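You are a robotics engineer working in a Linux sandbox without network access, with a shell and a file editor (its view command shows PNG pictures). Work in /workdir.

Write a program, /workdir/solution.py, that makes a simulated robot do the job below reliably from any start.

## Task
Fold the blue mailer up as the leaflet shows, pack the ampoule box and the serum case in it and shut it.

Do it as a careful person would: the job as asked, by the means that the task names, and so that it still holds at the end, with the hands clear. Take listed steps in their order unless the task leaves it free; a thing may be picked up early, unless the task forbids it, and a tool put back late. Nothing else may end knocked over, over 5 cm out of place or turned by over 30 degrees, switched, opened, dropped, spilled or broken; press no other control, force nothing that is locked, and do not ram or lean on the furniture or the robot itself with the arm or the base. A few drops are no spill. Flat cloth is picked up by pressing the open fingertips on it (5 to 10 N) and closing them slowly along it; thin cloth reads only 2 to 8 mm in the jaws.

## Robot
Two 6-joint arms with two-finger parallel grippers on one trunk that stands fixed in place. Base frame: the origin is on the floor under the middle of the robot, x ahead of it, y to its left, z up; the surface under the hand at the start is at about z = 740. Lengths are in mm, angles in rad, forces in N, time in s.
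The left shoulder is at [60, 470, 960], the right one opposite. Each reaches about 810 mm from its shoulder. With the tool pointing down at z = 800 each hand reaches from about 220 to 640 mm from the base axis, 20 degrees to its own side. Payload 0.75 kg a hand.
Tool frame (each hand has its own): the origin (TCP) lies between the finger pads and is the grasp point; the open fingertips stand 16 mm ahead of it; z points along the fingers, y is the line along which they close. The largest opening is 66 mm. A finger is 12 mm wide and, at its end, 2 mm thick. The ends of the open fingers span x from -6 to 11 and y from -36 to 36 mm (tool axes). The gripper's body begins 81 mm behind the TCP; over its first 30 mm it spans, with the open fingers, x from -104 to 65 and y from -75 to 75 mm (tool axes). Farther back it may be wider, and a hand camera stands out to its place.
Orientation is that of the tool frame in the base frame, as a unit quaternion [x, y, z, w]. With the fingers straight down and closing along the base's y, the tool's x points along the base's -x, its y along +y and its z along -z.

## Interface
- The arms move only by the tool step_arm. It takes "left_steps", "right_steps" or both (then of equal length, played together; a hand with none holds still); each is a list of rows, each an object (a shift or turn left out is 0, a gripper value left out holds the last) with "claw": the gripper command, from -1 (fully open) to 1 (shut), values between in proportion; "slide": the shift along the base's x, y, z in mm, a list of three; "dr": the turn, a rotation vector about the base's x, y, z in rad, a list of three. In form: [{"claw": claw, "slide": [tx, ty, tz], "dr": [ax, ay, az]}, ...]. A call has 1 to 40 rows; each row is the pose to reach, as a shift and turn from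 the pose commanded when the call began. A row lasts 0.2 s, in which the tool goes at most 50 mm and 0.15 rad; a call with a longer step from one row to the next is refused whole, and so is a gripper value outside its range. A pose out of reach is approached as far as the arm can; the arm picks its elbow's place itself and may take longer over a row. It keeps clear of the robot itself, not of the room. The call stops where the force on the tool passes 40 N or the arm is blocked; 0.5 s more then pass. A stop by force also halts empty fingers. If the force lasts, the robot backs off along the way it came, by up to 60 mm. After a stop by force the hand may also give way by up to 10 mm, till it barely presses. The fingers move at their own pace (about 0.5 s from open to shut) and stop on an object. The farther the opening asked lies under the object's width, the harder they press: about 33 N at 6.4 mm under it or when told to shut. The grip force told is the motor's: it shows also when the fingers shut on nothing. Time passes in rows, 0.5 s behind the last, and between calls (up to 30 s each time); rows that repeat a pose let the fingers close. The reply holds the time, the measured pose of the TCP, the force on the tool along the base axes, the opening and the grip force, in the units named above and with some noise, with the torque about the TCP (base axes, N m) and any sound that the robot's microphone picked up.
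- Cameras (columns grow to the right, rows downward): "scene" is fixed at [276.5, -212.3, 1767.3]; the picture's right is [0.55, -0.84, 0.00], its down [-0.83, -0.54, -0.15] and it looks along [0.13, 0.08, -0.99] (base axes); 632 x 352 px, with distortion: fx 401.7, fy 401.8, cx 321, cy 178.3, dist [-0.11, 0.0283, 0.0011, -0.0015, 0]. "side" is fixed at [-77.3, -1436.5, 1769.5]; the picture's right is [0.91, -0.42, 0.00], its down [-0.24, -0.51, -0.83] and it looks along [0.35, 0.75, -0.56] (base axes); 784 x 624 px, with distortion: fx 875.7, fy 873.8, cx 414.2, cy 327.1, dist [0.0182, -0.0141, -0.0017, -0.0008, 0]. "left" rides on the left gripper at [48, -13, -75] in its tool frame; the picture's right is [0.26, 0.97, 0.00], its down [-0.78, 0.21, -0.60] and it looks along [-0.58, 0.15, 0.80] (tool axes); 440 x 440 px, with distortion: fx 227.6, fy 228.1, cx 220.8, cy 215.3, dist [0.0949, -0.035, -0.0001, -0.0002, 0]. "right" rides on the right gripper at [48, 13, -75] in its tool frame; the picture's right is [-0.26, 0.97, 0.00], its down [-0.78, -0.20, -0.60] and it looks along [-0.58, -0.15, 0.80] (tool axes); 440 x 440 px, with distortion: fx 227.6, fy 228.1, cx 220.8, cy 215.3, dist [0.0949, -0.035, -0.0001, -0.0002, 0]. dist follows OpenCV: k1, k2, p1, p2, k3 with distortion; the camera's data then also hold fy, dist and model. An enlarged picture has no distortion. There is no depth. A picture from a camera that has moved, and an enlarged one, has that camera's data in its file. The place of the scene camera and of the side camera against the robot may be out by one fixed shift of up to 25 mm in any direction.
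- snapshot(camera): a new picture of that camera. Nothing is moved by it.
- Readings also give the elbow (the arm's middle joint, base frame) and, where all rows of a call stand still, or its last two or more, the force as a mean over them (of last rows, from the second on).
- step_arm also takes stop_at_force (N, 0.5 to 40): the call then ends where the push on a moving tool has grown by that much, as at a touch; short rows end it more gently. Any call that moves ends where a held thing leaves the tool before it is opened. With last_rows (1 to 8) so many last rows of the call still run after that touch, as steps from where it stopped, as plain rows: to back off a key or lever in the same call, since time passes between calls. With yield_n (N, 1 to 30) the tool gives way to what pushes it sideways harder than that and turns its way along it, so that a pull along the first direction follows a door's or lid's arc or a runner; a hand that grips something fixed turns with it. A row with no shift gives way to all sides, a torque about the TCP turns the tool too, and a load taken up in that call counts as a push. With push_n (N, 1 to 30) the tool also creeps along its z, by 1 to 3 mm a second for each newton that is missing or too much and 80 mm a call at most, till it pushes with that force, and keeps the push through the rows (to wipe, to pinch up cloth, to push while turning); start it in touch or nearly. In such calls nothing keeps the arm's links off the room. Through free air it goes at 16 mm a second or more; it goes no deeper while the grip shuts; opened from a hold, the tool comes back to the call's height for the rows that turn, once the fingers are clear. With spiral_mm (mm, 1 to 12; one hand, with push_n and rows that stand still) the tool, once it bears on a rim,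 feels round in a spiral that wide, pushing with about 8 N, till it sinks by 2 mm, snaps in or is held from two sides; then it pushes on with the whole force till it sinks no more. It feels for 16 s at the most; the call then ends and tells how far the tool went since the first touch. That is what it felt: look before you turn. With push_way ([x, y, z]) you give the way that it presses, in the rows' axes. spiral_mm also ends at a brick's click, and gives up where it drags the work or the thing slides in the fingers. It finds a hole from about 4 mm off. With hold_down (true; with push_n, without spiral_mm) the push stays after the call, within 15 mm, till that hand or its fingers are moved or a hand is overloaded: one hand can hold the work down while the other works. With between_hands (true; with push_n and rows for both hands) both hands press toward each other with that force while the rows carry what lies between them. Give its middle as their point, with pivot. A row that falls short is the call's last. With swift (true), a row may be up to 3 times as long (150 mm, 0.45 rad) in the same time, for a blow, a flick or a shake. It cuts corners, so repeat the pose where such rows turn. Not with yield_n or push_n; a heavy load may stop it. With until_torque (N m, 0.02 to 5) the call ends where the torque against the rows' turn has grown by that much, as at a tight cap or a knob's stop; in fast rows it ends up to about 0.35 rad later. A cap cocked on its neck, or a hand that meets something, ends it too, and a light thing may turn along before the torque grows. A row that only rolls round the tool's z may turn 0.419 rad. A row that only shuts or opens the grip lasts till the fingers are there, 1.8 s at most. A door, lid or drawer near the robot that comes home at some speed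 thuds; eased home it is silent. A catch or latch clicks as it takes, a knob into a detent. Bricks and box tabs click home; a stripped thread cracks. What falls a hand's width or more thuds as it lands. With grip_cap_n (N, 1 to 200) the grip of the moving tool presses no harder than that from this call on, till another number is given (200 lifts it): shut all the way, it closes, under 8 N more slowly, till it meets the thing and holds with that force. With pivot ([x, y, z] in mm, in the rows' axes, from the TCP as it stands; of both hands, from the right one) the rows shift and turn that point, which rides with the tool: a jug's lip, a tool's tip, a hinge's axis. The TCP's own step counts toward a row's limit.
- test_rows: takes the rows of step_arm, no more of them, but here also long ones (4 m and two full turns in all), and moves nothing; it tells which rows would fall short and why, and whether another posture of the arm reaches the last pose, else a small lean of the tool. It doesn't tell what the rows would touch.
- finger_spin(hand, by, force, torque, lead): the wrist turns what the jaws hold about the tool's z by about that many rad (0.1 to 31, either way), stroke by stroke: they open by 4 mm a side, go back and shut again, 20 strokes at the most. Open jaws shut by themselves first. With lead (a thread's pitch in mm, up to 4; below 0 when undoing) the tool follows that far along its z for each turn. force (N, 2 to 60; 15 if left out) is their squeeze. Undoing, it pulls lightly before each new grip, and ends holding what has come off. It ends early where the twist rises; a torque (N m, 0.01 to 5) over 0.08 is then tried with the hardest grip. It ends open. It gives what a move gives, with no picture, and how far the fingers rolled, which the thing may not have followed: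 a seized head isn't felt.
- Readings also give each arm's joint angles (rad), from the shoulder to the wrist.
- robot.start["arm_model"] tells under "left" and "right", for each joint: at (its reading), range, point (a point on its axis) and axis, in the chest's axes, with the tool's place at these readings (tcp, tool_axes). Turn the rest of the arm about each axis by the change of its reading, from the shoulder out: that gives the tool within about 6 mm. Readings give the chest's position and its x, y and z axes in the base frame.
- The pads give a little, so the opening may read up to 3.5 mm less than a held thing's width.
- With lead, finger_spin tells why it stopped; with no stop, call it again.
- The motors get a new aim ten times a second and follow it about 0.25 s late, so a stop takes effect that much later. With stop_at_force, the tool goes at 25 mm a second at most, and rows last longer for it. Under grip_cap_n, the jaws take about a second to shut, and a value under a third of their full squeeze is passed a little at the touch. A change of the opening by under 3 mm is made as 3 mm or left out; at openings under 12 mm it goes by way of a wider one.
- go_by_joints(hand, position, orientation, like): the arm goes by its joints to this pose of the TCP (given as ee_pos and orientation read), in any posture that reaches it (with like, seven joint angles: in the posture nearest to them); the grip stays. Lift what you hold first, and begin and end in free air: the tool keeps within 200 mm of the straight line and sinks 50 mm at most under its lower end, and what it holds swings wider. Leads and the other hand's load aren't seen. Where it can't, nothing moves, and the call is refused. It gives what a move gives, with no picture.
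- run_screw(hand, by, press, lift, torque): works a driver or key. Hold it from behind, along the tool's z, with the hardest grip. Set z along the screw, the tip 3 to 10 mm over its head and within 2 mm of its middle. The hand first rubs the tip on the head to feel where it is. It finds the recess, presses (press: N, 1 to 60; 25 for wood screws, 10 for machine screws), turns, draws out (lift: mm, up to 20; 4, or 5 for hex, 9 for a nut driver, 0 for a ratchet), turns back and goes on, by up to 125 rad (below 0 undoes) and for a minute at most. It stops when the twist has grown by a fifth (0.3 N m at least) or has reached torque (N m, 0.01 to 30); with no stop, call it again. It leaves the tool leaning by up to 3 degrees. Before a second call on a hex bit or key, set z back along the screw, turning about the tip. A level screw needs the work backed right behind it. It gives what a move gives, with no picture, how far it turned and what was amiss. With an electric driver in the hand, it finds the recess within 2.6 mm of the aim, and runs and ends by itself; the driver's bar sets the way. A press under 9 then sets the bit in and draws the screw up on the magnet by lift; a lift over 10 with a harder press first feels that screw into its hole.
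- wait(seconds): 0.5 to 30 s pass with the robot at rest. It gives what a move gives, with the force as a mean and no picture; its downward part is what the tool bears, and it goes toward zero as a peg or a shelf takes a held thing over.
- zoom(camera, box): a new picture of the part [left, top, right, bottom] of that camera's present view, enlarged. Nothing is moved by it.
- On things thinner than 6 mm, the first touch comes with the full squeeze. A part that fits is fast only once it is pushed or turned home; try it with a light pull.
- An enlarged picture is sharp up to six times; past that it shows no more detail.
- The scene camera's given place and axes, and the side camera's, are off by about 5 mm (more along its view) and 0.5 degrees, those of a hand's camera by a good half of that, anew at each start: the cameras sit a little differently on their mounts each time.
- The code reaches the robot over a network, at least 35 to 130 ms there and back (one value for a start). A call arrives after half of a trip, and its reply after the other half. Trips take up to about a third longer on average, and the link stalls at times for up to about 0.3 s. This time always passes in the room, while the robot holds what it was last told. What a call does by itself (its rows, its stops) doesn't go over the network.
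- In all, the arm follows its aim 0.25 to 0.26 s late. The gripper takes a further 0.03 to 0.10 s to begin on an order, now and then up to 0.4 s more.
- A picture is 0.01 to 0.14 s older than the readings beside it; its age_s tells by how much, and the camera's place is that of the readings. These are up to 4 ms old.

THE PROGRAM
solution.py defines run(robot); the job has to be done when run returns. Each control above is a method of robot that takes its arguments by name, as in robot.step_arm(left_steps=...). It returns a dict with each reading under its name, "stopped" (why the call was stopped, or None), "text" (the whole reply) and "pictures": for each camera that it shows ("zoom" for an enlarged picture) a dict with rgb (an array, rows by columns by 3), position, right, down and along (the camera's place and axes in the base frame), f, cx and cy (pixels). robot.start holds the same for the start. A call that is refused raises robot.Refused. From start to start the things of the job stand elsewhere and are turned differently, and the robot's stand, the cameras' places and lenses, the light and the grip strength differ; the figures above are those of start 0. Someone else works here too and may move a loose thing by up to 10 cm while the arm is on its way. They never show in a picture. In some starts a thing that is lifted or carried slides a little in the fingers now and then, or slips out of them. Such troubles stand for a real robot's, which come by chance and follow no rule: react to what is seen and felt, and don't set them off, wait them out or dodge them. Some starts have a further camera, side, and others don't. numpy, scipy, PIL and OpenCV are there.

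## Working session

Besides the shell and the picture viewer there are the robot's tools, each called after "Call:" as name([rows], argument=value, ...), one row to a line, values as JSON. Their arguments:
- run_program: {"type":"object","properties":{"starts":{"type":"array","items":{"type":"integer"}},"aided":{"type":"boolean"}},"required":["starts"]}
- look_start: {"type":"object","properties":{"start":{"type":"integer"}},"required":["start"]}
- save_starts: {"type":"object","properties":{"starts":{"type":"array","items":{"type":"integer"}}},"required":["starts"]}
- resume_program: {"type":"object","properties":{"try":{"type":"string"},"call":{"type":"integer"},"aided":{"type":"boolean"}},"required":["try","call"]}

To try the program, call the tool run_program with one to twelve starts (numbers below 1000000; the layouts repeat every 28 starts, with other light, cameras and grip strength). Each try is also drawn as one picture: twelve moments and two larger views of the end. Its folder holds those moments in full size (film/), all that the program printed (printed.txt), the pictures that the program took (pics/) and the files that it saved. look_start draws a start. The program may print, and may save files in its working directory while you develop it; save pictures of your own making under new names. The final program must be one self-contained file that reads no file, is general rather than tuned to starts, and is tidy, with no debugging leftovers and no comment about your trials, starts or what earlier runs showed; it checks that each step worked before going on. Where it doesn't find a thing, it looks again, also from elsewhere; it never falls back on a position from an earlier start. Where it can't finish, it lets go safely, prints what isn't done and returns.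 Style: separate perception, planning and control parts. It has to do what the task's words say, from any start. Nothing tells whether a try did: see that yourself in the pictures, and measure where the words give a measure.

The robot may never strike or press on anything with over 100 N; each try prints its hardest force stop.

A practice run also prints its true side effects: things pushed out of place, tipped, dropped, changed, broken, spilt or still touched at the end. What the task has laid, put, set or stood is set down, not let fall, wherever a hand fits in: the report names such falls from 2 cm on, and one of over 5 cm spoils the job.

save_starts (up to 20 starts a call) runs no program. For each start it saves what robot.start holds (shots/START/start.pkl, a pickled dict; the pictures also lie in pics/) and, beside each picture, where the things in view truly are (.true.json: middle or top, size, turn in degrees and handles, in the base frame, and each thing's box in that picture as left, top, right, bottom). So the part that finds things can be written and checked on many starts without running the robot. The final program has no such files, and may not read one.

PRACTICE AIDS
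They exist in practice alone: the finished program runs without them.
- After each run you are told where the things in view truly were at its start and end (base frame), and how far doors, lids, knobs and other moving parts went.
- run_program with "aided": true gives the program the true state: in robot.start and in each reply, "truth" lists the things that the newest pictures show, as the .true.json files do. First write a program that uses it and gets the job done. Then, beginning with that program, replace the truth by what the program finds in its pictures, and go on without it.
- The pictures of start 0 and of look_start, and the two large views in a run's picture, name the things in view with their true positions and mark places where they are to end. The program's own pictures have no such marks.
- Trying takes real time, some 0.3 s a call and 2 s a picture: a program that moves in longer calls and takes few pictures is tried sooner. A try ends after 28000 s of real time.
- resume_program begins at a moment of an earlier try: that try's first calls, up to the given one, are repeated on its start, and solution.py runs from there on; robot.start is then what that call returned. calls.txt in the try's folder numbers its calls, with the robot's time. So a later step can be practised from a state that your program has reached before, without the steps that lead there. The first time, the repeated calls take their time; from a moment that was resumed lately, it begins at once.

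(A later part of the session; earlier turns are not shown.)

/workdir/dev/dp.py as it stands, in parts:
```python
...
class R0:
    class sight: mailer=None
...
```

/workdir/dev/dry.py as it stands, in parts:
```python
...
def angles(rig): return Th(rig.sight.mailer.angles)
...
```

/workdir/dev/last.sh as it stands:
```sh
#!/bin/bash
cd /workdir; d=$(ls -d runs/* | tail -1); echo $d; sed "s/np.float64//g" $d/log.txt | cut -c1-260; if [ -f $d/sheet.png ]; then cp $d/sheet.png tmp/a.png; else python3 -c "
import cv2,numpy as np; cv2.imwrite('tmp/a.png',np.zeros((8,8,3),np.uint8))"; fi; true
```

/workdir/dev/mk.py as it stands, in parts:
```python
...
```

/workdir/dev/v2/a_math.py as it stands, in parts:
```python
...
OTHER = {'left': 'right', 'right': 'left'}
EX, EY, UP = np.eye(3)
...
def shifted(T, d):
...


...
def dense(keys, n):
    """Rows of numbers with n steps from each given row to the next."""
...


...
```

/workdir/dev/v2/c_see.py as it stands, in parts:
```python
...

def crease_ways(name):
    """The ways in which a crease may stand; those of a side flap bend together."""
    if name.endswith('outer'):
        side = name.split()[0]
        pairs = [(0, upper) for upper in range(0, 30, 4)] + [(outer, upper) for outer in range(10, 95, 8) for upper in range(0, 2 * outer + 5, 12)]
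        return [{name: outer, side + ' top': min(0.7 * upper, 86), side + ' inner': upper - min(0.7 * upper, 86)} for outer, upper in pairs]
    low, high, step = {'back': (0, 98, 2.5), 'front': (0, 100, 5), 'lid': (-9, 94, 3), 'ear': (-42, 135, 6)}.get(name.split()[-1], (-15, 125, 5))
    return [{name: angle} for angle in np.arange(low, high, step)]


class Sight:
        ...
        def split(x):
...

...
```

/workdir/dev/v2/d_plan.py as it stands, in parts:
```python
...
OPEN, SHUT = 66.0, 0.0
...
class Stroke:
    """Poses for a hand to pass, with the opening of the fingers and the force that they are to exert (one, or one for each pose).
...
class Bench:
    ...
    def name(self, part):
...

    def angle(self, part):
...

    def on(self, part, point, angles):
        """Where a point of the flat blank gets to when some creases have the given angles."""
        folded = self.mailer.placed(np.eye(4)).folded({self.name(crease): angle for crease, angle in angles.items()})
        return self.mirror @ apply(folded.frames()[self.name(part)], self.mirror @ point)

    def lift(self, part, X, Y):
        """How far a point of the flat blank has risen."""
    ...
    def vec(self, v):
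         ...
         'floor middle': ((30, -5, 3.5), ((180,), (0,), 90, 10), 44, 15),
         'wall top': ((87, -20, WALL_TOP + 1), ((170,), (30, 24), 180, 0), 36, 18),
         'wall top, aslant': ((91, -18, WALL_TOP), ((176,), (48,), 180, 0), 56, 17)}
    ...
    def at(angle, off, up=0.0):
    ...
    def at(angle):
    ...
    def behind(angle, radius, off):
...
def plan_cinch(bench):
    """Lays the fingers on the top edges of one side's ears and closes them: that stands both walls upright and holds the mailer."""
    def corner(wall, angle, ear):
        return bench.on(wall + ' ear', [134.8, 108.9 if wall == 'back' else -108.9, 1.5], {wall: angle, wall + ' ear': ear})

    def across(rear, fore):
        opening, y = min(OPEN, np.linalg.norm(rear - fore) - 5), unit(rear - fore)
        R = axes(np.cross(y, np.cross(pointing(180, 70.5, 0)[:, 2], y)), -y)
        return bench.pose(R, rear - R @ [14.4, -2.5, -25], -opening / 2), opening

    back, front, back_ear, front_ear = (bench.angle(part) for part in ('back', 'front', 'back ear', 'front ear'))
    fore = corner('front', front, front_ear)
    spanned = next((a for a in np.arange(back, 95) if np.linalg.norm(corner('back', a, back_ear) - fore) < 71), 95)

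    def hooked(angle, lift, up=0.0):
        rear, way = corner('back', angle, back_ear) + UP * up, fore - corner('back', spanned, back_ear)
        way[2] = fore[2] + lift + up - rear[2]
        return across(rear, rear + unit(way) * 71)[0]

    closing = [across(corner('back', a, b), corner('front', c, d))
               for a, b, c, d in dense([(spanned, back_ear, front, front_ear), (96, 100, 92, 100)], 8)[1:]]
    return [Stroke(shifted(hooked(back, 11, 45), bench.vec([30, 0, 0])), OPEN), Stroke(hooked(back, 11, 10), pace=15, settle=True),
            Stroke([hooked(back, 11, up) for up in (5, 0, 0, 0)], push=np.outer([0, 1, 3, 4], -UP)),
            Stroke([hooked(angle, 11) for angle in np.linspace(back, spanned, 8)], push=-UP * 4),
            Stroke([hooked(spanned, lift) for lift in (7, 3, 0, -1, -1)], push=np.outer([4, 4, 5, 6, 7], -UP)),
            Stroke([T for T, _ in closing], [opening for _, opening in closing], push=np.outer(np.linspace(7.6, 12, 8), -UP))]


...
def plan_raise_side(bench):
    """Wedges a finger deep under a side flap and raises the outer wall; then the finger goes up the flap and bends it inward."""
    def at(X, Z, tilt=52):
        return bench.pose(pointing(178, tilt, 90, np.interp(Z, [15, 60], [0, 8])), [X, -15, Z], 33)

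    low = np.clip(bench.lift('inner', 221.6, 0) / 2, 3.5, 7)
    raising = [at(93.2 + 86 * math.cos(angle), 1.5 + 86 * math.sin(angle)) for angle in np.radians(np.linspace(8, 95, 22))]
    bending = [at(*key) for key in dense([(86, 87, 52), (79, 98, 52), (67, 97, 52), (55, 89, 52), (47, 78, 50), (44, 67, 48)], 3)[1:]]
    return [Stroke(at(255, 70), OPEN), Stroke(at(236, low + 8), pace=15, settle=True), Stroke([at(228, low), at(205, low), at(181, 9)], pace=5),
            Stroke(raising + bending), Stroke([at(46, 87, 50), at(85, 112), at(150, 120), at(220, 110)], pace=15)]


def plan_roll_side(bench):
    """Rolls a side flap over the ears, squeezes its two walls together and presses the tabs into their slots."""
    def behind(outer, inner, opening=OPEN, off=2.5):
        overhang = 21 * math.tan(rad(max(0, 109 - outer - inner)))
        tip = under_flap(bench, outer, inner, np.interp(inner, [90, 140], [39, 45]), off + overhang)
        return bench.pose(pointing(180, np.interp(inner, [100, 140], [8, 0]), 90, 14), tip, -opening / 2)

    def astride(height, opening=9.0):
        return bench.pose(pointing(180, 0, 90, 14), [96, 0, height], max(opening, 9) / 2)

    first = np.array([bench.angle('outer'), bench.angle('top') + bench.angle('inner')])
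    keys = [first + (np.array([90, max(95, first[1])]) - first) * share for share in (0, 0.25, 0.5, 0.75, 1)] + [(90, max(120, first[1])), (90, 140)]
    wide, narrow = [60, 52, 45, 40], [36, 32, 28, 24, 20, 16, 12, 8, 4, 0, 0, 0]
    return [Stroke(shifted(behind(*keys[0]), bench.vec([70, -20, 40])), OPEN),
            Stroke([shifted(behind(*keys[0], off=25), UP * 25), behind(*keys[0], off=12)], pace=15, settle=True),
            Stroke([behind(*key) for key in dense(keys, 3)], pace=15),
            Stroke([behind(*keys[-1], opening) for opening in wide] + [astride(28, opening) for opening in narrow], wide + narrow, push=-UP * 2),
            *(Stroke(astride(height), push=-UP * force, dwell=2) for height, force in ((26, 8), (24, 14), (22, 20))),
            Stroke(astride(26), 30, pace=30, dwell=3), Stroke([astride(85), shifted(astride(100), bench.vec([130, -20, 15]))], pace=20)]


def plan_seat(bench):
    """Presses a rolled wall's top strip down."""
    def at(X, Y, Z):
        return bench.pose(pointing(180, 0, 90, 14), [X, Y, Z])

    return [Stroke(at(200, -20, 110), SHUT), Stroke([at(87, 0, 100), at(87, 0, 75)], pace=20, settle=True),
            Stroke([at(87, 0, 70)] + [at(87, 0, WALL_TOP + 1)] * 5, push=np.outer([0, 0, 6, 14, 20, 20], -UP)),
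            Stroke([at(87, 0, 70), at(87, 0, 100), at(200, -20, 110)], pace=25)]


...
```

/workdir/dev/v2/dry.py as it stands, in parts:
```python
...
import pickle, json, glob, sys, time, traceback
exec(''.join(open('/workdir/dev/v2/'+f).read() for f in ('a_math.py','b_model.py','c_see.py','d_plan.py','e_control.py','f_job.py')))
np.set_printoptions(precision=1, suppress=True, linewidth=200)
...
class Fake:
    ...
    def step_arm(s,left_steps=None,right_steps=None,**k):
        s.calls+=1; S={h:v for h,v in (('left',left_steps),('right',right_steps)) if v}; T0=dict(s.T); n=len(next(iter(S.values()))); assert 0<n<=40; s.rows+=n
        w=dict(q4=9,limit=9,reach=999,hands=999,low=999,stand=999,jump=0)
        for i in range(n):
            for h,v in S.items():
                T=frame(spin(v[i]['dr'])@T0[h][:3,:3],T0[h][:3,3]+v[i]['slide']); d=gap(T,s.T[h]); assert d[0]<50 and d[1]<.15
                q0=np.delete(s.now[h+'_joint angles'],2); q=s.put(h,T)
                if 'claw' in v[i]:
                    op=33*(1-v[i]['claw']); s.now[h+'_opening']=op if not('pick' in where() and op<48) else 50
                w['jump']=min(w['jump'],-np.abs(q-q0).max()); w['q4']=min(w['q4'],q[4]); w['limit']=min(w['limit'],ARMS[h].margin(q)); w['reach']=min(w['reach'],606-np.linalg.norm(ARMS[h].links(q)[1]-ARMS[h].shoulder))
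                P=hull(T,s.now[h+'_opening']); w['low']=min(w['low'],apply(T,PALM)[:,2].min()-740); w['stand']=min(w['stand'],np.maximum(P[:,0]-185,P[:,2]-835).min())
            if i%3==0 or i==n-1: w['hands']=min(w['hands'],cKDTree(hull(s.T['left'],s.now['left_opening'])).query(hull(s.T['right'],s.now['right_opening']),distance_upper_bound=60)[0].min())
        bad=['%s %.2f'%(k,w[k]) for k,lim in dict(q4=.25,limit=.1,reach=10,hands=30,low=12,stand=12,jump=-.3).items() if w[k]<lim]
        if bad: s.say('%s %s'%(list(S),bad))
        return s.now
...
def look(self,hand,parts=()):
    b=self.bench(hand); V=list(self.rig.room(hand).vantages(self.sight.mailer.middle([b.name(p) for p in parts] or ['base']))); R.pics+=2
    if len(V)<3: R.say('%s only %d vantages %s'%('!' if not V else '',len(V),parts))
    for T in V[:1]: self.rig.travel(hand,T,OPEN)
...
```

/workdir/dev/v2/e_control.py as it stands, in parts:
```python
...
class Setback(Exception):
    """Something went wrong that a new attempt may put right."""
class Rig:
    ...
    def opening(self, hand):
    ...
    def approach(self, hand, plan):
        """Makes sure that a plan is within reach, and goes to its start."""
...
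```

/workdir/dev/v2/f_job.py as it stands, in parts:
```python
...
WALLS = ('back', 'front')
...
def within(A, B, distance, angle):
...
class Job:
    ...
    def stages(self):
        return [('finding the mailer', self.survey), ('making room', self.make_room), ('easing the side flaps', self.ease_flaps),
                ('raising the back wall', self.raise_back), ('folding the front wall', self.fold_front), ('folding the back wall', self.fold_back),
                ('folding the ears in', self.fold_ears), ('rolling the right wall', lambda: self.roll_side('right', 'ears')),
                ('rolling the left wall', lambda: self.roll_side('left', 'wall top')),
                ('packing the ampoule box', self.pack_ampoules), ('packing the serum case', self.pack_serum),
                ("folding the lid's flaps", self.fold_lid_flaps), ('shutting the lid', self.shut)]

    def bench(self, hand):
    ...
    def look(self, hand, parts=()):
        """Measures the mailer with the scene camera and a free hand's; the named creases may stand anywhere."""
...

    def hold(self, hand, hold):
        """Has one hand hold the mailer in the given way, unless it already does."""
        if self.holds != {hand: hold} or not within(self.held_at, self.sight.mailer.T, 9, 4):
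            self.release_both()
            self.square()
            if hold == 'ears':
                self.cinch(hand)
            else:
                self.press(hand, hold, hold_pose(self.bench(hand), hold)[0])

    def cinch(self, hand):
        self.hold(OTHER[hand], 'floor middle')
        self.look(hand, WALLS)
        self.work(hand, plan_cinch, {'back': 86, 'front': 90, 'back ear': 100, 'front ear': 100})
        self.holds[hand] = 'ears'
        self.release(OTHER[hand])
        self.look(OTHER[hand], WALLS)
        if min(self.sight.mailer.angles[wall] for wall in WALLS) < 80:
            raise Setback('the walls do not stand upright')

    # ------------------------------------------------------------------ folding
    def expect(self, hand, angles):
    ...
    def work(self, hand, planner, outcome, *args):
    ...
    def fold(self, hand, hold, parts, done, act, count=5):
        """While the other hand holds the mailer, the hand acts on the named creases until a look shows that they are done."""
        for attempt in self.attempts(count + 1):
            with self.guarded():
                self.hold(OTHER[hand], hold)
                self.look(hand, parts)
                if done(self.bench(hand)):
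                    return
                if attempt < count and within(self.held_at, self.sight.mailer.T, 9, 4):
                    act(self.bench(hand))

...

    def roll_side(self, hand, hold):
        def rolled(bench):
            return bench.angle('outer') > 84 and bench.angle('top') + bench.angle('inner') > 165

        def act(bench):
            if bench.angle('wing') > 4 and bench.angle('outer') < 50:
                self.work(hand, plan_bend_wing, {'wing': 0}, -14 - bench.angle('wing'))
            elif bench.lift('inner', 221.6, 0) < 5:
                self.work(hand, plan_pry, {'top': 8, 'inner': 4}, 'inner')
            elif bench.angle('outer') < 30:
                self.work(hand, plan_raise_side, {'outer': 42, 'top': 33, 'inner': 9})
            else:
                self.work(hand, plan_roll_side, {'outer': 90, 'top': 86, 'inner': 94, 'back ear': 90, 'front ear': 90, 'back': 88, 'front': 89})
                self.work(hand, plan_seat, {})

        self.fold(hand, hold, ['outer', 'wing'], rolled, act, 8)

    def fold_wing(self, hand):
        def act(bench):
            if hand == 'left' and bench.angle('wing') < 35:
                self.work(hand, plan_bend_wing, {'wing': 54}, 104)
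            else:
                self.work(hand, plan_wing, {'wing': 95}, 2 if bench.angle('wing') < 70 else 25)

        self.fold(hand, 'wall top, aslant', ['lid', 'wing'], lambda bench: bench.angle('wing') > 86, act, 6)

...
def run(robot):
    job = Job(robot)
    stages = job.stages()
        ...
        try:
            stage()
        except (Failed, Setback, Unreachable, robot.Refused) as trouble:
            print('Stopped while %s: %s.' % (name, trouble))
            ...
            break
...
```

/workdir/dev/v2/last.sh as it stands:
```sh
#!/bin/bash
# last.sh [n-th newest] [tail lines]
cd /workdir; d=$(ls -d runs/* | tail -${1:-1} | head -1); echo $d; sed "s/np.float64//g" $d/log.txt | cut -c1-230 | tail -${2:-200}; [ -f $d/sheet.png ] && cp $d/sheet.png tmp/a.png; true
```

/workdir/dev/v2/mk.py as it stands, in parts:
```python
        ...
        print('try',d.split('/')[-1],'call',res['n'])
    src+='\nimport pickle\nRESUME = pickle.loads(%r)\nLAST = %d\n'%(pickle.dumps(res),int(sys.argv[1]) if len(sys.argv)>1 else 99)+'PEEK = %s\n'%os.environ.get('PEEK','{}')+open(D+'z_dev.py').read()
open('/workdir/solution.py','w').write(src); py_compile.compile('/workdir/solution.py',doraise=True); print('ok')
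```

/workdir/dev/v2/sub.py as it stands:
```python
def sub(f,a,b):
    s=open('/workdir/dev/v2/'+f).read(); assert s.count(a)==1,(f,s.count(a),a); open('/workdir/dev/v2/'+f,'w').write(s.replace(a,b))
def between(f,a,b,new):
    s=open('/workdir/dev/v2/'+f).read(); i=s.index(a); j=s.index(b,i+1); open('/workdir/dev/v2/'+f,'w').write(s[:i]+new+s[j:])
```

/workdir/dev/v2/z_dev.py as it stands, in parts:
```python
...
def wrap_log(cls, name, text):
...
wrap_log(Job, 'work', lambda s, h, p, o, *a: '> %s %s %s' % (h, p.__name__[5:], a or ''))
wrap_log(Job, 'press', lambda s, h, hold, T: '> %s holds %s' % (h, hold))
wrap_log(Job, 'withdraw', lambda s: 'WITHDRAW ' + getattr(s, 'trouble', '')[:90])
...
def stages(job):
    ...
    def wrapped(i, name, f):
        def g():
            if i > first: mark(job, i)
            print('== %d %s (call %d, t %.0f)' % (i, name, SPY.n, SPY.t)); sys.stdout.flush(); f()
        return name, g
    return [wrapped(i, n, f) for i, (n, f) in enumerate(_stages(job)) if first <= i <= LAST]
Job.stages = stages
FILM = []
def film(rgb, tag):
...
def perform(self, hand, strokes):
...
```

```bash
cd /workdir/dev/v2; cat > /tmp/e.py <<'EOF'
import sys; sys.path.insert(0,'/workdir/dev/v2')
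from sub import *
sub('d_plan.py',"""         'wall top': (""","""         'floor end': ((45, -3, 3.5), ((180,), (4,), 0, 6), 36, 16),
         'wall top': (""")
sub('d_plan.py','''    bending = [at(*key) for key in dense([(86, 87, 52), (79, 98, 52), (67, 97, 52), (55, 89, 52), (47, 78, 50), (44, 67, 48)], 3)[1:]]
''','''    keys = [(86, 87, 52), (79, 98, 52), (67, 97, 52), (55, 89, 52)] + [(47, 78, 50), (44, 67, 48)] * (bench.upright() > 83)
    bending = [at(*key) for key in dense(keys, 3)[1:]]
''')
sub('d_plan.py',"Stroke(raising + bending), Stroke([at(46, 87, 50), at(85, 112)","Stroke(raising + bending), Stroke([at(55, 92), at(85, 112)")
sub('d_plan.py','''    def on(self, part''','''    def upright(self):
        return min(self.angle('back'), self.angle('front'))

    def on(self, part''')
sub('d_plan.py','''"""Rolls a side flap over the ears, squeezes its two walls together and presses the tabs into their slots."""''','''"""Three plans: to roll a side flap over the ears and squeeze its two walls together; to press its tabs home; or else to back out."""''')
between('d_plan.py',"    return [Stroke(shifted(behind(*keys[0]), bench.vec","def plan_seat",'''    path, clear = [behind(*key) for key in dense(keys, 3)], shifted(behind(*first, off=25), UP * 25)
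    rolling = [Stroke(shifted(path[0], bench.vec([70, -20, 40])), OPEN), Stroke([clear, behind(*first, off=12)], pace=15, settle=True), Stroke(path, pace=15),
               Stroke([behind(*keys[-1], opening) for opening in wide] + [astride(28, opening) for opening in narrow], wide + narrow, push=-UP * 2)]
    home = [*(Stroke(astride(height), push=-UP * force, dwell=2) for height, force in ((26, 8), (24, 14), (22, 20))),
            Stroke(astride(26), 30, pace=30, dwell=3), Stroke([astride(85), shifted(astride(100), bench.vec([130, -20, 15]))], pace=20)]
    return rolling, home, [Stroke(path[-1], OPEN, dwell=3), Stroke(path[::-1] + [shifted(clear, UP * 20), rolling[0].poses[0]], pace=25)]


''')
sub('d_plan.py',"push=np.outer(np.linspace(7.6, 12, 8), -UP))]","push=np.outer(np.linspace(8, 14, 8), -UP))]")
between('f_job.py',"    def roll_side(self","    def fold_wing",'''    def raise_side(self, hand, hold):
        def act(bench):
            if bench.lift('inner', 221.6, 0) < 5:
                self.work(hand, plan_pry, {'top': 8, 'inner': 4}, 'inner')
            else:
                self.work(hand, plan_raise_side, {'outer': 45, 'top': 25, 'inner': 9})

        self.fold(hand, hold, ['outer'], lambda bench: bench.angle('outer') > 30, act)

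    def roll(self, hand):
        rolling, home, back_out = plan_roll_side(self.bench(hand))
        self.rig.approach(hand, rolling + home)
        self.rig.perform(hand, rolling[1:])
        if self.rig.opening(hand) > 14:
            self.rig.perform(hand, back_out)
            self.expect(hand, {'outer': 45, 'top': 45, 'inner': 35})
        else:
            self.rig.perform(hand, home)
            self.work(hand, plan_seat, {'outer': 90, 'top': 86, 'inner': 94, 'back ear': 90, 'front ear': 90, 'back': 88, 'front': 89})

    def roll_side(self, hand, hold):
        def rolled(bench):
            return bench.angle('outer') > 84 and bench.angle('top') + bench.angle('inner') > 165

        def act(bench):
            if bench.angle('wing') > 4:
                self.work(hand, plan_bend_wing, {'wing': 0}, -10 - bench.angle('wing'))
            else:
                self.roll(hand)

        self.fold(hand, hold, ['outer', 'wing'], rolled, act, 7)

''')
sub('f_job.py','''('rolling the right wall', lambda: self.roll_side('right', 'ears')),
                ('rolling the left wall', lambda: self.roll_side('left', 'wall top')),''','''('folding the right wall', lambda: self.fold_side('right', 'floor end', 'ears')),
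                ('folding the left wall', lambda: self.fold_side('left', 'wall top', 'wall top')),''')
sub('f_job.py',"    def fold_wing(self","""    def fold_side(self, hand, first_hold, second_hold):
        self.raise_side(hand, first_hold)
        self.roll_side(hand, second_hold)

    def fold_wing(self""")
sub('f_job.py','''    def hold(self, hand, hold):
        """Has one hand hold the mailer in the given way, unless it already does."""
        if self.holds != {hand: hold} or not within(self.held_at, self.sight.mailer.T, 9, 4):
''','''    def holding(self, hand, hold):
        slipped = hold == 'ears' and self.bench(hand).upright() < 83
        return self.holds == {hand: hold} and within(self.held_at, self.sight.mailer.T, 9, 4) and not slipped

    def hold(self, hand, hold):
        """Has one hand hold the mailer in the given way, unless it already does."""
        if not self.holding(hand, hold):
''')
sub('f_job.py','''        self.look(OTHER[hand], WALLS)
        if min(self.sight.mailer.angles[wall] for wall in WALLS) < 80:
            raise Setback('the walls do not stand upright')
''','''        self.look(OTHER[hand], WALLS)
''')
sub('f_job.py',"if attempt < count and within(self.held_at, self.sight.mailer.T, 9, 4):","if attempt < count and self.holding(OTHER[hand], hold):")
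EOF
python3 /tmp/e.py; sed -i "s/op if not('pick' in where() and op<48) else 50/op if not('pick' in where() and op<48) else 50/" dry.py; python3 dry.py 1 2>&1 | grep -v fold_front | tail -20; PEEK="dict(plans={'plan_raise_side':[3],'plan_roll_side':[2,3]},every=9,parts=['right outer','right top','right inner','left outer','left top','left inner','front','back'],once=5)" ./mk.py 8 57 7
```

```text
start 1
   fold_side/raise_side: ['right'] ['hands 17.68']
   fold_side/raise_side: ['right'] ['hands 20.65']
   fold_side/roll_side/hold/cinch: ['left'] ['hands 26.46']
   fold_side/roll_side/hold/cinch: ['left'] ['hands 27.50']
   fold_side/roll_side/hold/cinch: ['left'] ['hands 29.37']
   pack_ampoules/pack/set_down/travel: route left short 9
   pack_ampoules/release/travel: route left short 1
   pack_serum/pack/set_down/travel: route right short 10
The mailer is folded, packed and shut.
  calls 379 rows 4115 pics 98 cpu 8
try 057_start1 call 331
ok
```

Call:
resume_program(try="057_start1", call=331, aided=true)

```text
start 1: the program ran to its end; ended at 727 s after 11 calls; force stops 0; side effects: trial box is still touched; picture: runs/062_start1/film.png
truly, at the start (base frame, mm): blue mailer middle [380.0, -159.0, 741.0], turned -94.0 degrees; ampoule box middle [359.0, 198.0, 749.0], turned 43.0 degrees; blue mailer inside top [384.0, -160.0, 743.0], turned -94.0 degrees; serum case middle [412.0, -496.0, 749.0], turned 93.0 degrees; blue mailer left inner wall middle [392.0, 31.0, 741.0], turned to 0.0 degrees (shut 90.0, open 0.0); blue mailer left wall top middle [390.0, -2.0, 741.0], turned to 0.0 degrees (shut 90.0, open 0.0); blue mailer left outer wall middle [388.0, -36.0, 741.0], turned to -0.0 degrees (shut 90.0, open 0.0); blue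 mailer left front ear middle [299.0, -38.0, 741.0], turned to -0.0 degrees (shut 90.0, open 0.0); blue mailer right inner wall middle [367.0, -350.0, 741.0], turned to 0.0 degrees (shut 90.0, open 0.0); blue mailer right wall top middle [369.0, -317.0, 741.0], turned to 0.0 degrees (shut 90.0, open 0.0); blue mailer left back ear middle [475.0, -49.0, 741.0], turned to 0.0 degrees (shut 90.0, open 0.0); blue mailer right outer wall middle [372.0, -283.0, 741.0], turned to -0.0 degrees (shut 90.0, open 0.0); blue mailer right back ear middle [460.0, -281.0, 741.0], turned to 0.0 degrees (shut 90.0, open 0.0); blue mailer right front ear middle [284.0, -269.0, 741.0], turned to -0.0 degrees (shut 90.0, open 0.0); blue mailer front wall middle [291.0, -154.0, 741.0], turned to 0.0 degrees (shut 90.0, open 0.0); blue mailer back wall middle [469.0, -165.0, 741.0], turned to -0.0 degrees (shut 90.0, open 0.0)
truly, at the end (base frame, mm): blue mailer middle [369.0, -55.0, 741.0], turned -89.0 degrees; ampoule box middle [549.0, 247.0, 749.0], turned 45.0 degrees; blue mailer inside top [373.0, -55.0, 743.0], turned -89.0 degrees; serum case middle [412.0, -496.0, 749.0], turned 93.0 degrees; blue mailer left front ear middle [310.0, 41.0, 780.0], turned to 72.2 degrees (shut 90.0, open 0.0); blue mailer left outer wall middle [366.0, 69.0, 741.0], turned to 0.0 degrees (shut 90.0, open 0.0); blue mailer left back ear middle [427.0, 42.0, 780.0], turned to 76.5 degrees (shut 90.0, open 0.0); blue mailer front wall middle [292.0, -57.0, 766.0], turned to 53.9 degrees (shut 90.0, open 0.0); blue mailer back wall middle [449.0, -53.0, 764.0], turned to 46.7 degrees (shut 90.0, open 0.0); blue mailer left wall top middle [365.0, 103.0, 742.0], turned to 5.1 degrees (shut 90.0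, open 0.0); blue mailer right inner wall middle [374.0, -246.0, 749.0], turned to 4.2 degrees (shut 90.0, open 0.0); blue mailer left inner wall middle [364.0, 136.0, 746.0], turned to 2.9 degrees (shut 90.0, open 0.0); blue mailer right wall top middle [373.0, -213.0, 742.0], turned to 8.4 degrees (shut 90.0, open 0.0); blue mailer right front ear middle [316.0, -154.0, 780.0], turned to 74.1 degrees (shut 90.0, open 0.0); blue mailer right back ear middle [432.0, -151.0, 780.0], turned to 72.6 degrees (shut 90.0, open 0.0); blue mailer lid middle [509.0, -52.0, 828.0], turned to 0.3 degrees (shut 90.0, open 0.0)
truly, parts that move: blue mailer left inner wall turns from 90 (shut) to 0 (open) degrees: 0 at the start, 0 to 2.9 on the way, 2.9 at the end; blue mailer left wall top turns from 90 (shut) to 0 (open) degrees: 0 at the start, 0 to 5.1 on the way, 5.1 at the end; blue mailer left outer wall turns from 90 (shut) to 0 (open) degrees: -0 at the start, -0 to -0 on the way, 0 at the end; blue mailer left front ear turns from 90 (shut) to 0 (open) degrees: -0 at the start, -0 to 72.2 on the way, 72.2 at the end; blue mailer right inner wall turns from 90 (shut) to 0 (open) degrees: 0 at the start, 0 to 4.2 on the way, 4.2 at the end; blue mailer right wall top turns from 90 (shut) to 0 (open) degrees: 0 at the start, 0 to 8.4 on the way, 8.4 at the end; blue mailer left back ear turns from 90 (shut) to 0 (open) degrees: 0 at the start, 0 to 76.6 on the way, 76.5 at the end; blue mailer right outer wall turns from 90 (shut) to 0 (open) degrees: -0 at the start, -0 to 0.1 on the way, 0 at the end
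(67, 97, 52), (55, 89, 52)] + [(47, 78, 50), (44, 67, 48)] * (bench.upright() > 83)
                                                                      ~~~~~~~~~~~~~~~~~~~~~~~~~~~~~^~~~~~~~~~~~~~~~~~~~~~~~
TypeError: can't multiply sequence by non-int of type 'numpy.bool'
end call 342 t 727 cpu 3
```

```bash
cd /workdir/dev/v2; cat > /tmp/e.py <<'EOF'
import sys; sys.path.insert(0,'/workdir/dev/v2')
from sub import *
sub('d_plan.py',"(55, 89, 52)] + [(47, 78, 50), (44, 67, 48)] * (bench.upright() > 83)","(55, 89, 52), (47, 78, 50), (44, 67, 48)][:6 if bench.upright() > 83 else 4]")
sub('dry.py',"    b=self.bench(hand); V=","    self.sight.mailer.angles={k:np.float64(v) for k,v in self.sight.mailer.angles.items()}; b=self.bench(hand); V=")
EOF
python3 /tmp/e.py;  python3 dry.py 1 2>&1 | tail -2; PEEK="dict(plans={'plan_raise_side':[3],'plan_roll_side':[2,3]},every=9,parts=['right outer','right top','right inner','left outer','left top','left inner','front','back'],once=5)" ./mk.py 8 57 7
```

```text
The mailer is folded, packed and shut.
  calls 379 rows 4115 pics 98 cpu 8
try 057_start1 call 331
ok
```

Call:
resume_program(try="057_start1", call=331, aided=true)

```text
start 1: the program ran to its end; ended at 1055 s after 240 calls; force stops 0; side effects: none; picture: runs/063_start1/film.png
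truly, at the start (base frame, mm): blue mailer middle [380.0, -159.0, 741.0], turned -94.0 degrees; ampoule box middle [359.0, 198.0, 749.0], turned 43.0 degrees; blue mailer inside top [384.0, -160.0, 743.0], turned -94.0 degrees; serum case middle [412.0, -496.0, 749.0], turned 93.0 degrees; blue mailer left inner wall middle [392.0, 31.0, 741.0], turned to 0.0 degrees (shut 90.0, open 0.0); blue mailer left wall top middle [390.0, -2.0, 741.0], turned to 0.0 degrees (shut 90.0, open 0.0); blue mailer left outer wall middle [388.0, -36.0, 741.0], turned to -0.0 degrees (shut 90.0, open 0.0); blue mailer left front ear middle [299.0, -38.0, 741.0], turned to -0.0 degrees (shut 90.0, open 0.0); blue mailer right inner wall middle [367.0, -350.0, 741.0], turned to 0.0 degrees (shut 90.0, open 0.0); blue mailer right wall top middle [369.0, -317.0, 741.0], turned to 0.0 degrees (shut 90.0, open 0.0); blue mailer left back ear middle [475.0, -49.0, 741.0], turned to 0.0 degrees (shut 90.0, open 0.0); blue mailer right outer wall middle [372.0, -283.0, 741.0], turned to -0.0 degrees (shut 90.0, open 0.0); blue mailer right back ear middle [460.0, -281.0, 741.0], turned to 0.0 degrees (shut 90.0, open 0.0); blue mailer right front ear middle [284.0, -269.0, 741.0], turned to -0.0 degrees (shut 90.0, open 0.0); blue mailer front wall middle [291.0, -154.0, 741.0], turned to 0.0 degrees (shut 90.0, open 0.0); blue mailer back wall middle [469.0, -165.0, 741.0], turned to -0.0 degrees (shut 90.0, open 0.0)
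truly, at the end (base frame, mm): blue mailer middle [367.0, -49.0, 741.0], turned -90.0 degrees; ampoule box middle [549.0, 247.0, 749.0], turned 45.0 degrees; blue mailer inside top [371.0, -49.0, 743.0], turned -90.0 degrees; serum case middle [412.0, -496.0, 749.0], turned 93.0 degrees; scrap tray middle [360.0, 410.0, 755.0], turned -90.0 degrees; element middle [310.0, 555.0, 762.0], turned -90.0 degrees; clogged element middle [460.0, 560.0, 762.0], turned -90.0 degrees; blue mailer right lid wing middle [434.0, -153.0, 861.0], turned to -3.2 degrees (shut 90.0, open 0.0); blue mailer right wall top middle [368.0, -139.0, 802.0], turned to 92.3 degrees (shut 90.0, open 0.0); blue mailer right outer wall middle [368.0, -143.0, 772.0], turned to 89.5 degrees (shut 90.0, open 0.0); blue mailer right front ear middle [333.0, -139.0, 772.0], turned to 89.5 degrees (shut 90.0, open 0.0); blue mailer right inner wall middle [368.0, -135.0, 772.0], turned to 87.0 degrees (shut 90.0, open 0.0); blue mailer right back ear middle [402.0, -139.0, 772.0], turned to 89.5 degrees (shut 90.0, open 0.0); blue mailer left inner wall middle [365.0, 142.0, 747.0], turned to 3.3 degrees (shut 90.0, open 0.0); blue mailer tuck flap middle [437.0, -49.0, 944.0], turned to 0.1 degrees (shut 90.0, open 0.0); blue mailer left lid wing middle [431.0, 56.0, 861.0], turned to 0.1 degrees (shut 90.0, open 0.0)
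truly, parts that move: blue mailer left inner wall turns from 90 (shut) to 0 (open) degrees: 0 at the start, 0 to 3.3 on the way, 3.3 at the end; blue mailer left wall top turns from 90 (shut) to 0 (open) degrees: 0 at the start, 0 to 5.5 on the way, 5.5 at the end; blue mailer left outer wall turns from 90 (shut) to 0 (open) degrees: -0 at the start, -0 to 0.2 on the way, 0.2 at the end; blue mailer left front ear turns from 90 (shut) to 0 (open) degrees: -0 at the start, -0 to 112.8 on the way, 72.4 at the end; blue mailer right inner wall turns from 90 (shut) to 0 (open) degrees: 0 at the start, 0 to 103.3 on the way, 87 at the end; blue mailer right wall top turns from 90 (shut) to 0 (open) degrees: 0 at the start, 0 to 99.4 on the way, 92.3 at the end; blue mailer left back ear turns from 90 (shut) to 0 (open) degrees: 0 at the start, 0 to 111.1 on the way, 76.8 at the end; blue mailer right outer wall turns from 90 (shut) to 0 (open) degrees: -0 at the start, -0 to 104.2 on the way, 89.5 at the end
Stopped while folding the right wall: once.
Not done: folding the right wall; folding the left wall.
 565 WITHDRAW once
end call 571 t 1055 cpu 35
```

```bash
cd /workdir/dev/v2; ./last.sh 1 70
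```

```text
runs/063_start1
== 7 folding the right wall (call 332, t 0)
 335 > left holds floor end
 342 look r v2 sh 0.91 0.79~0.7 at 370 -52 -89 err 1.6 2.9 0.3 RO=-1/? RI=15/13
 342 > right raise_side 
   peek 3 0 tcp [153.4 -21.9  89.9] off [ 3.2  0.1 -3.4] F [ 0.4  7.4 -5.6] op 66.0 ([368.0, -54.0, 741.0], -89.0, 0) back=46 front=53 LBE=76 LFE=72 LI=3 LO=0 LT=5 RBE=72 RFE=74 RI=7 RO=32 RT=15
   peek 3 9 tcp [104.2 -21.4 118.9] off [ 1.6  0.8 -2. ] F [ 4.3 -2.7 -1.8] op 65.8 ([368.0, -54.0, 741.0], -89.0, 0) back=46 front=53 LBE=76 LFE=72 LI=3 LO=0 LT=5 RBE=76 RFE=78 RI=7 RO=72 RT=15
   peek 3 18 tcp [ 65.  -20.6 128.7] off [ 1.8  1.6 -3.8] F [ 6.3 -5.   2.6] op 65.8 ([368.0, -54.0, 741.0], -89.0, 0) back=46 front=54 LBE=76 LFE=72 LI=3 LO=0 LT=5 RBE=100 RFE=101 RI=7 RO=96 RT=14
   peek 3 27 tcp [ 49.8 -21.3 122.1] off [ 2.6  0.9 -2.1] F [ 7.9 -5.9  4.7] op 65.5 ([368.0, -54.0, 741.0], -89.0, 0) back=48 front=54 LBE=76 LFE=72 LI=3 LO=0 LT=5 RBE=113 RFE=115 RI=11 RO=104 RT=19
 371 look r v2 sh 0.90 0.65~0.7 at 369 -52 -89 err 0.9 2.4 0.4 RO=50/53 RI=21/16
 374 > right holds floor middle
 381 look l v2 sh 0.89 0.90~0.5 0.91~0.4 at 368 -49 -89 err 0.9 3.1 0.5 front=55/54 back=50/49
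 381 > left cinch 
 393 look r v2 sh 0.93 0.93~0.6 0.92~0.2 at 370 -50 -89 err 3.2 1.7 0.2 front=90/91 back=87/87
 396 look r v2 sh 0.84 0.55~1.0 0.61~0.7 at 369 -50 -89 err 2.4 1.8 0.3 RW=18/16 RO=42/? RI=23/16
 396 > right bend_wing ((-28.433635139257373),)
 406 look r v2 sh 0.87 0.70~0.8 0.74~0.9 at 370 -49 -89 err 2.7 2.8 -0.5 RW=-1/-4 RO=43/? RI=19/16
   peek 2 0 tcp [156.8  -4.5 109.7] off [ 0.3  0.6 -0.2] F [ 6.4 -5.4  0.5] op 66.0 ([367.0, -52.0, 741.0], -88.0, 0) back=86 front=90 LBE=103 LFE=104 LO=0 LT=5 RFE=88 RI=6 RO=74 RT=11
   peek 2 9 tcp [81.9 -3.4 70.9] off [-0.7  1.8  0.3] F [ 7.4 -4.7  2.9] op 66.0 ([367.0, -52.0, 741.0], -88.0, 0) back=87 front=90 LBE=103 LFE=104 LO=0 RBE=90 RFE=90 RI=13 RO=90 RT=85
   peek 2 18 tcp [86.3 -5.3 48.7] off [-2.8  1.   1.7] F [ 5.5 -4.3  2.9] op 66.0 ([367.0, -52.0, 741.0], -88.0, 0) back=87 front=90 LBE=103 LFE=104 LO=0 RBE=90 RFE=90 RI=34 RO=90 RT=99
   peek 3 0 tcp [83.4 -6.9 41.8] off [-3.7  0.4  1. ] F [-11.6   7.5  -3.3] op 22.0 ([368.0, -50.0, 741.0], -88.0, 0) back=87 front=90 LBE=105 LFE=107 LO=0 LT=5 RBE=89 RFE=89 RI=63 RO=89 RT=97
   peek 3 9 tcp [87.6 -7.6 43.5] off [-4.9 -0.3  2.7] F [-8.3  2.4 -0.8] op 13.5 ([368.0, -50.0, 741.0], -89.0, 0) back=87 front=90 LBE=105 LFE=106 LO=0 LT=5 RBE=89 RFE=89 RI=98 RO=89 RT=73
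   call 436 heard: click, click
 438 > right seat 
 449 look r v4 sh 0.89 0.95~0.8 0.79~0.5 at 370 -49 -89 err 3.3 2.9 -0.1 RW=-3/-3 RO=91/? RI=109/179
   peek 2 0 tcp [83.6 -5.4 65.2] off [ 1.3 -0.  -1.8] F [-2.1  2.2  0.7] op 65.5 ([367.0, -52.0, 741.0], -89.0, 0) back=87 front=91 LBE=103 LFE=104 LO=0 RBE=89 RFE=89 RI=85 RO=89 RT=94
   peek 2 9 tcp [84.5 -6.2 51.6] off [-2.1 -0.1  0.5] F [ 7.6 -4.2  1.8] op 65.5 ([367.0, -52.0, 741.0], -89.0, 0) back=87 front=91 LBE=103 LFE=104 LO=0 RBE=89 RFE=89 RI=85 RO=89 RT=94
   peek 2 18 tcp [87.9 -6.4 46.1] off [-1.2 -0.1 -1. ] F [ 7.5 -4.7  1.8] op 65.5 ([367.0, -52.0, 741.0], -89.0, 0) back=87 front=91 LBE=103 LFE=104 LO=0 RBE=89 RFE=89 RI=85 RO=89 RT=94
   peek 3 0 tcp [87.  -8.1 38. ] off [-0.  -0.8 -2.8] F [-7.6  5.1 -3.6] op 20.0 ([368.0, -50.0, 741.0], -89.0, 0) back=88 front=91 LBE=105 LFE=107 LO=0 LT=5 RBE=89 RFE=89 RI=85 RO=89 RT=93
   peek 3 9 tcp [90.2 -8.8 37.7] off [-2.4 -1.5 -3.1] F [-9.5  4.3 -1.2] op 8.5 ([367.0, -51.0, 742.0], -89.0, 0) back=88 front=91 LBE=105 LFE=106 LO=0 LT=5 RBE=89 RFE=89 RI=86 RO=89 RT=93
 481 > right seat 
 488 look r v2 sh 0.91 0.86~1.4 0.64~0.8 at 370 -48 -89 err 3.0 3.1 -0.3 RW=-1/-3 RO=92/? RI=108/179
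   peek 2 0 tcp [83.4 -6.  64.8] off [ 1.5 -0.6 -2.3] F [-6.7  5.3 -3.4] op 65.8 ([367.0, -51.0, 741.0], -89.0, 0) back=88 front=91 LBE=105 LFE=106 LO=0 RBE=89 RFE=89 RI=86 RO=89 RT=92
   peek 2 9 tcp [85.9 -6.6 50.2] off [-0.7 -0.5 -0.8] F [ 7.2 -3.8  0.8] op 65.8 ([367.0, -51.0, 741.0], -89.0, 0) back=88 front=91 LBE=105 LFE=106 LO=0 RBE=89 RFE=89 RI=86 RO=89 RT=92
   peek 2 18 tcp [88.2 -6.4 47.1] off [-0.9 -0.1  0.1] F [ 7.2 -5.   1.3] op 65.8 ([367.0, -51.0, 741.0], -89.0, 0) back=88 front=91 LBE=105 LFE=106 LO=0 RBE=89 RFE=89 RI=86 RO=89 RT=92
   peek 3 0 tcp [87.4 -8.  38.6] off [ 0.3 -0.7 -2.2] F [-9.3  7.  -4.3] op 20.0 ([367.0, -49.0, 741.0], -89.0, 0) back=88 front=91 LBE=107 LFE=108 LO=0 LT=5 RBE=89 RFE=89 RI=86 RO=89 RT=92
   peek 3 9 tcp [90.4 -8.3 38.9] off [-2.2 -1.  -2. ] F [-9.5  4.1 -0.8] op 8.5 ([367.0, -50.0, 742.0], -89.0, 0) back=88 front=91 LBE=106 LFE=108 LO=0 LT=5 RBE=89 RFE=89 RI=87 RO=89 RT=92
 520 > right seat 
 529 look r v3 sh 0.86 0.86~1.5 0.76~0.6 at 369 -47 -89 err 2.3 3.3 -0.4 RW=-2/-3 RO=92/? RI=98/179
   peek 2 0 tcp [82.  -4.7 73.4] off [-0.5  0.4 -0.7] F [-7.2  4.6 -2.5] op 65.8 ([367.0, -50.0, 741.0], -89.0, 0) back=88 front=91 LBE=106 LFE=108 LO=0 RBE=89 RFE=89 RI=85 RO=89 RT=94
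   peek 2 9 tcp [85.3 -4.2 49.1] off [-1.3  1.9 -1.9] F [ 8.2 -5.7  1.1] op 65.8 ([367.0, -50.0, 741.0], -89.0, 0) back=88 front=91 LBE=106 LFE=108 LO=0 RBE=89 RFE=89 RI=85 RO=89 RT=94
   peek 2 18 tcp [86.7 -5.  44.6] off [-2.4  1.3 -2.4] F [ 7.2 -4.3  3. ] op 65.8 ([367.0, -50.0, 741.0], -89.0, 0) back=88 front=91 LBE=106 LFE=108 LO=0 RBE=89 RFE=89 RI=85 RO=89 RT=94
   peek 3 0 tcp [87.7 -7.  36.2] off [ 0.7  0.3 -4.6] F [-8.7  5.1 -4. ] op 19.5 ([367.0, -49.0, 741.0], -89.0, 0) back=88 front=91 LBE=108 LFE=110 LO=0 LT=5 RBE=89 RFE=89 RI=85 RO=89 RT=93
   peek 3 9 tcp [90.6 -7.3 37. ] off [-2.  -0.  -3.9] F [-7.5  4.4 -1. ] op 8.5 ([367.0, -49.0, 742.0], -89.0, 0) back=89 front=91 LBE=108 LFE=110 LO=0 LT=5 RBE=89 RFE=89 RI=87 RO=89 RT=93
 561 > right seat 
Stopped while folding the right wall: once.
Not done: folding the right wall; folding the left wall.
 565 WITHDRAW once
end call 571 t 1055 cpu 35
```

```bash
cd /workdir/dev/v2
python3 show.py 63 371 449 488
```

```text
(no output)
```

View /workdir/tmp/a.png

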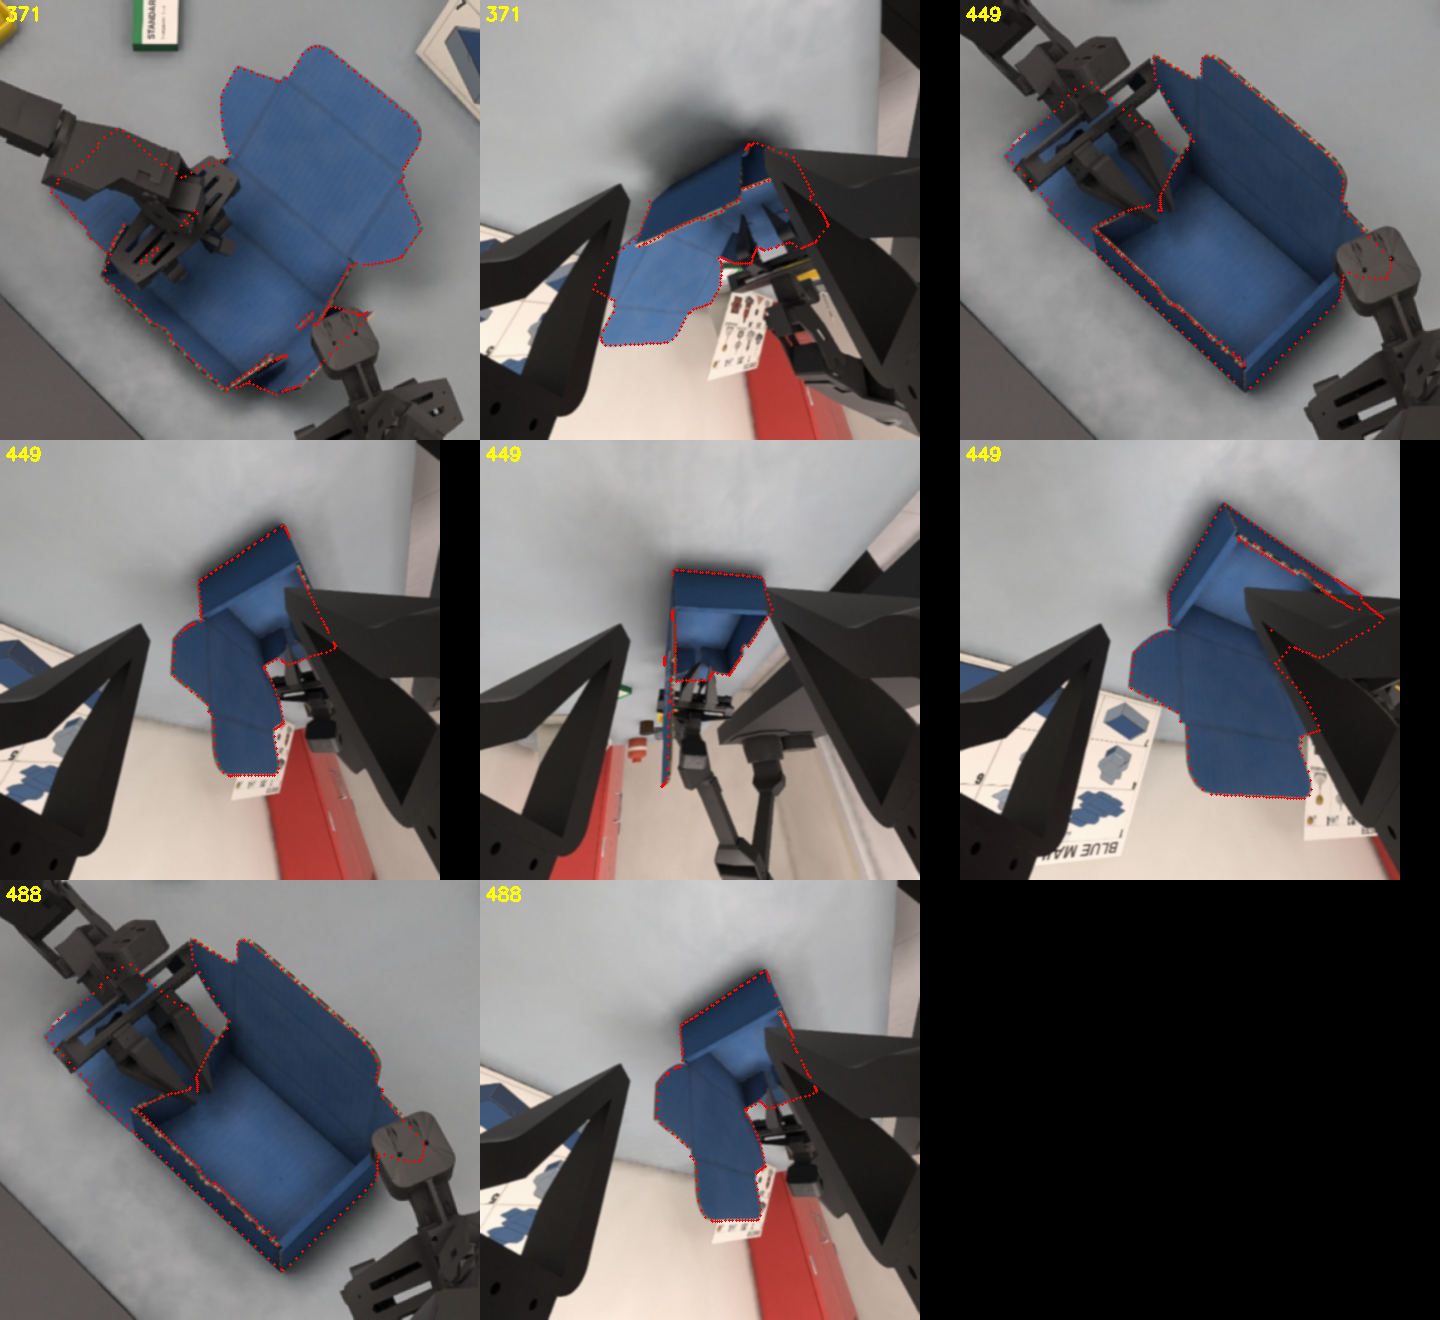

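```bash
cd /workdir/dev/v2; cat > /tmp/e.py <<'EOF'
import sys; sys.path.insert(0,'/workdir/dev/v2')
from sub import *
between('c_see.py','def crease_ways','    low, high, step','''def crease_ways(name):
    """The ways in which a crease may stand. Those of a side flap bend together, and it stays upright only with its tabs home."""
    if name.endswith('outer'):
        side = name.split()[0]
        pairs = [(0, upper) for upper in range(0, 30, 4)] + [(outer, upper) for outer in range(10, 72, 6) for upper in range(0, 2 * outer + 5, 12)]
        return [{name: outer, side + ' top': upper * share, side + ' inner': upper * (1 - share)}
                for outer, upper, share in [(*pair, 0.65) for pair in pairs] + [(90, 180, 0.5)]]
''')
sub('f_job.py',"self.rig.opening(hand) > 14","self.rig.opening(hand) > 24")
sub('f_job.py',"        except (Failed, Setback, Unreachable, robot.Refused) as trouble:","        except Exception as trouble:")
sub('z_dev.py',"sys.stdout.flush(); f()\n","sys.stdout.flush()\n            try: f()\n            except (Failed, Setback, Unreachable): raise\n            except Exception: traceback.print_exc(file=sys.stdout); raise\n")
sub('z_dev.py',"wrap_log(Job, 'press',","wrap_log(Job, 'roll', lambda s, h: '> %s rolls' % h)\nwrap_log(Job, 'press',")
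EOF
python3 /tmp/e.py; python3 t_follow.py 63 371 396 449 488 529;  python3 dry.py 1 2>&1 | tail -2; ./mk.py 12 57 7
```

```text
371 2 sh 0.89 cpu 3.0 at 369 -52 -89 err 0.9 2.3 0.3
396 2 sh 0.87 cpu 2.8 at 369 -48 -89 err 1.8 4.2 0.3
449 4 sh 0.89 cpu 3.6 at 370 -49 -89 err 3.3 2.9 -0.1
488 2 sh 0.91 cpu 1.6 at 370 -48 -89 err 2.9 3.1 -0.3
529 3 sh 0.87 cpu 2.4 at 369 -47 -89 err 2.2 3.3 -0.3
The mailer is folded, packed and shut.
  calls 379 rows 4115 pics 98 cpu 7
try 057_start1 call 331
ok
```

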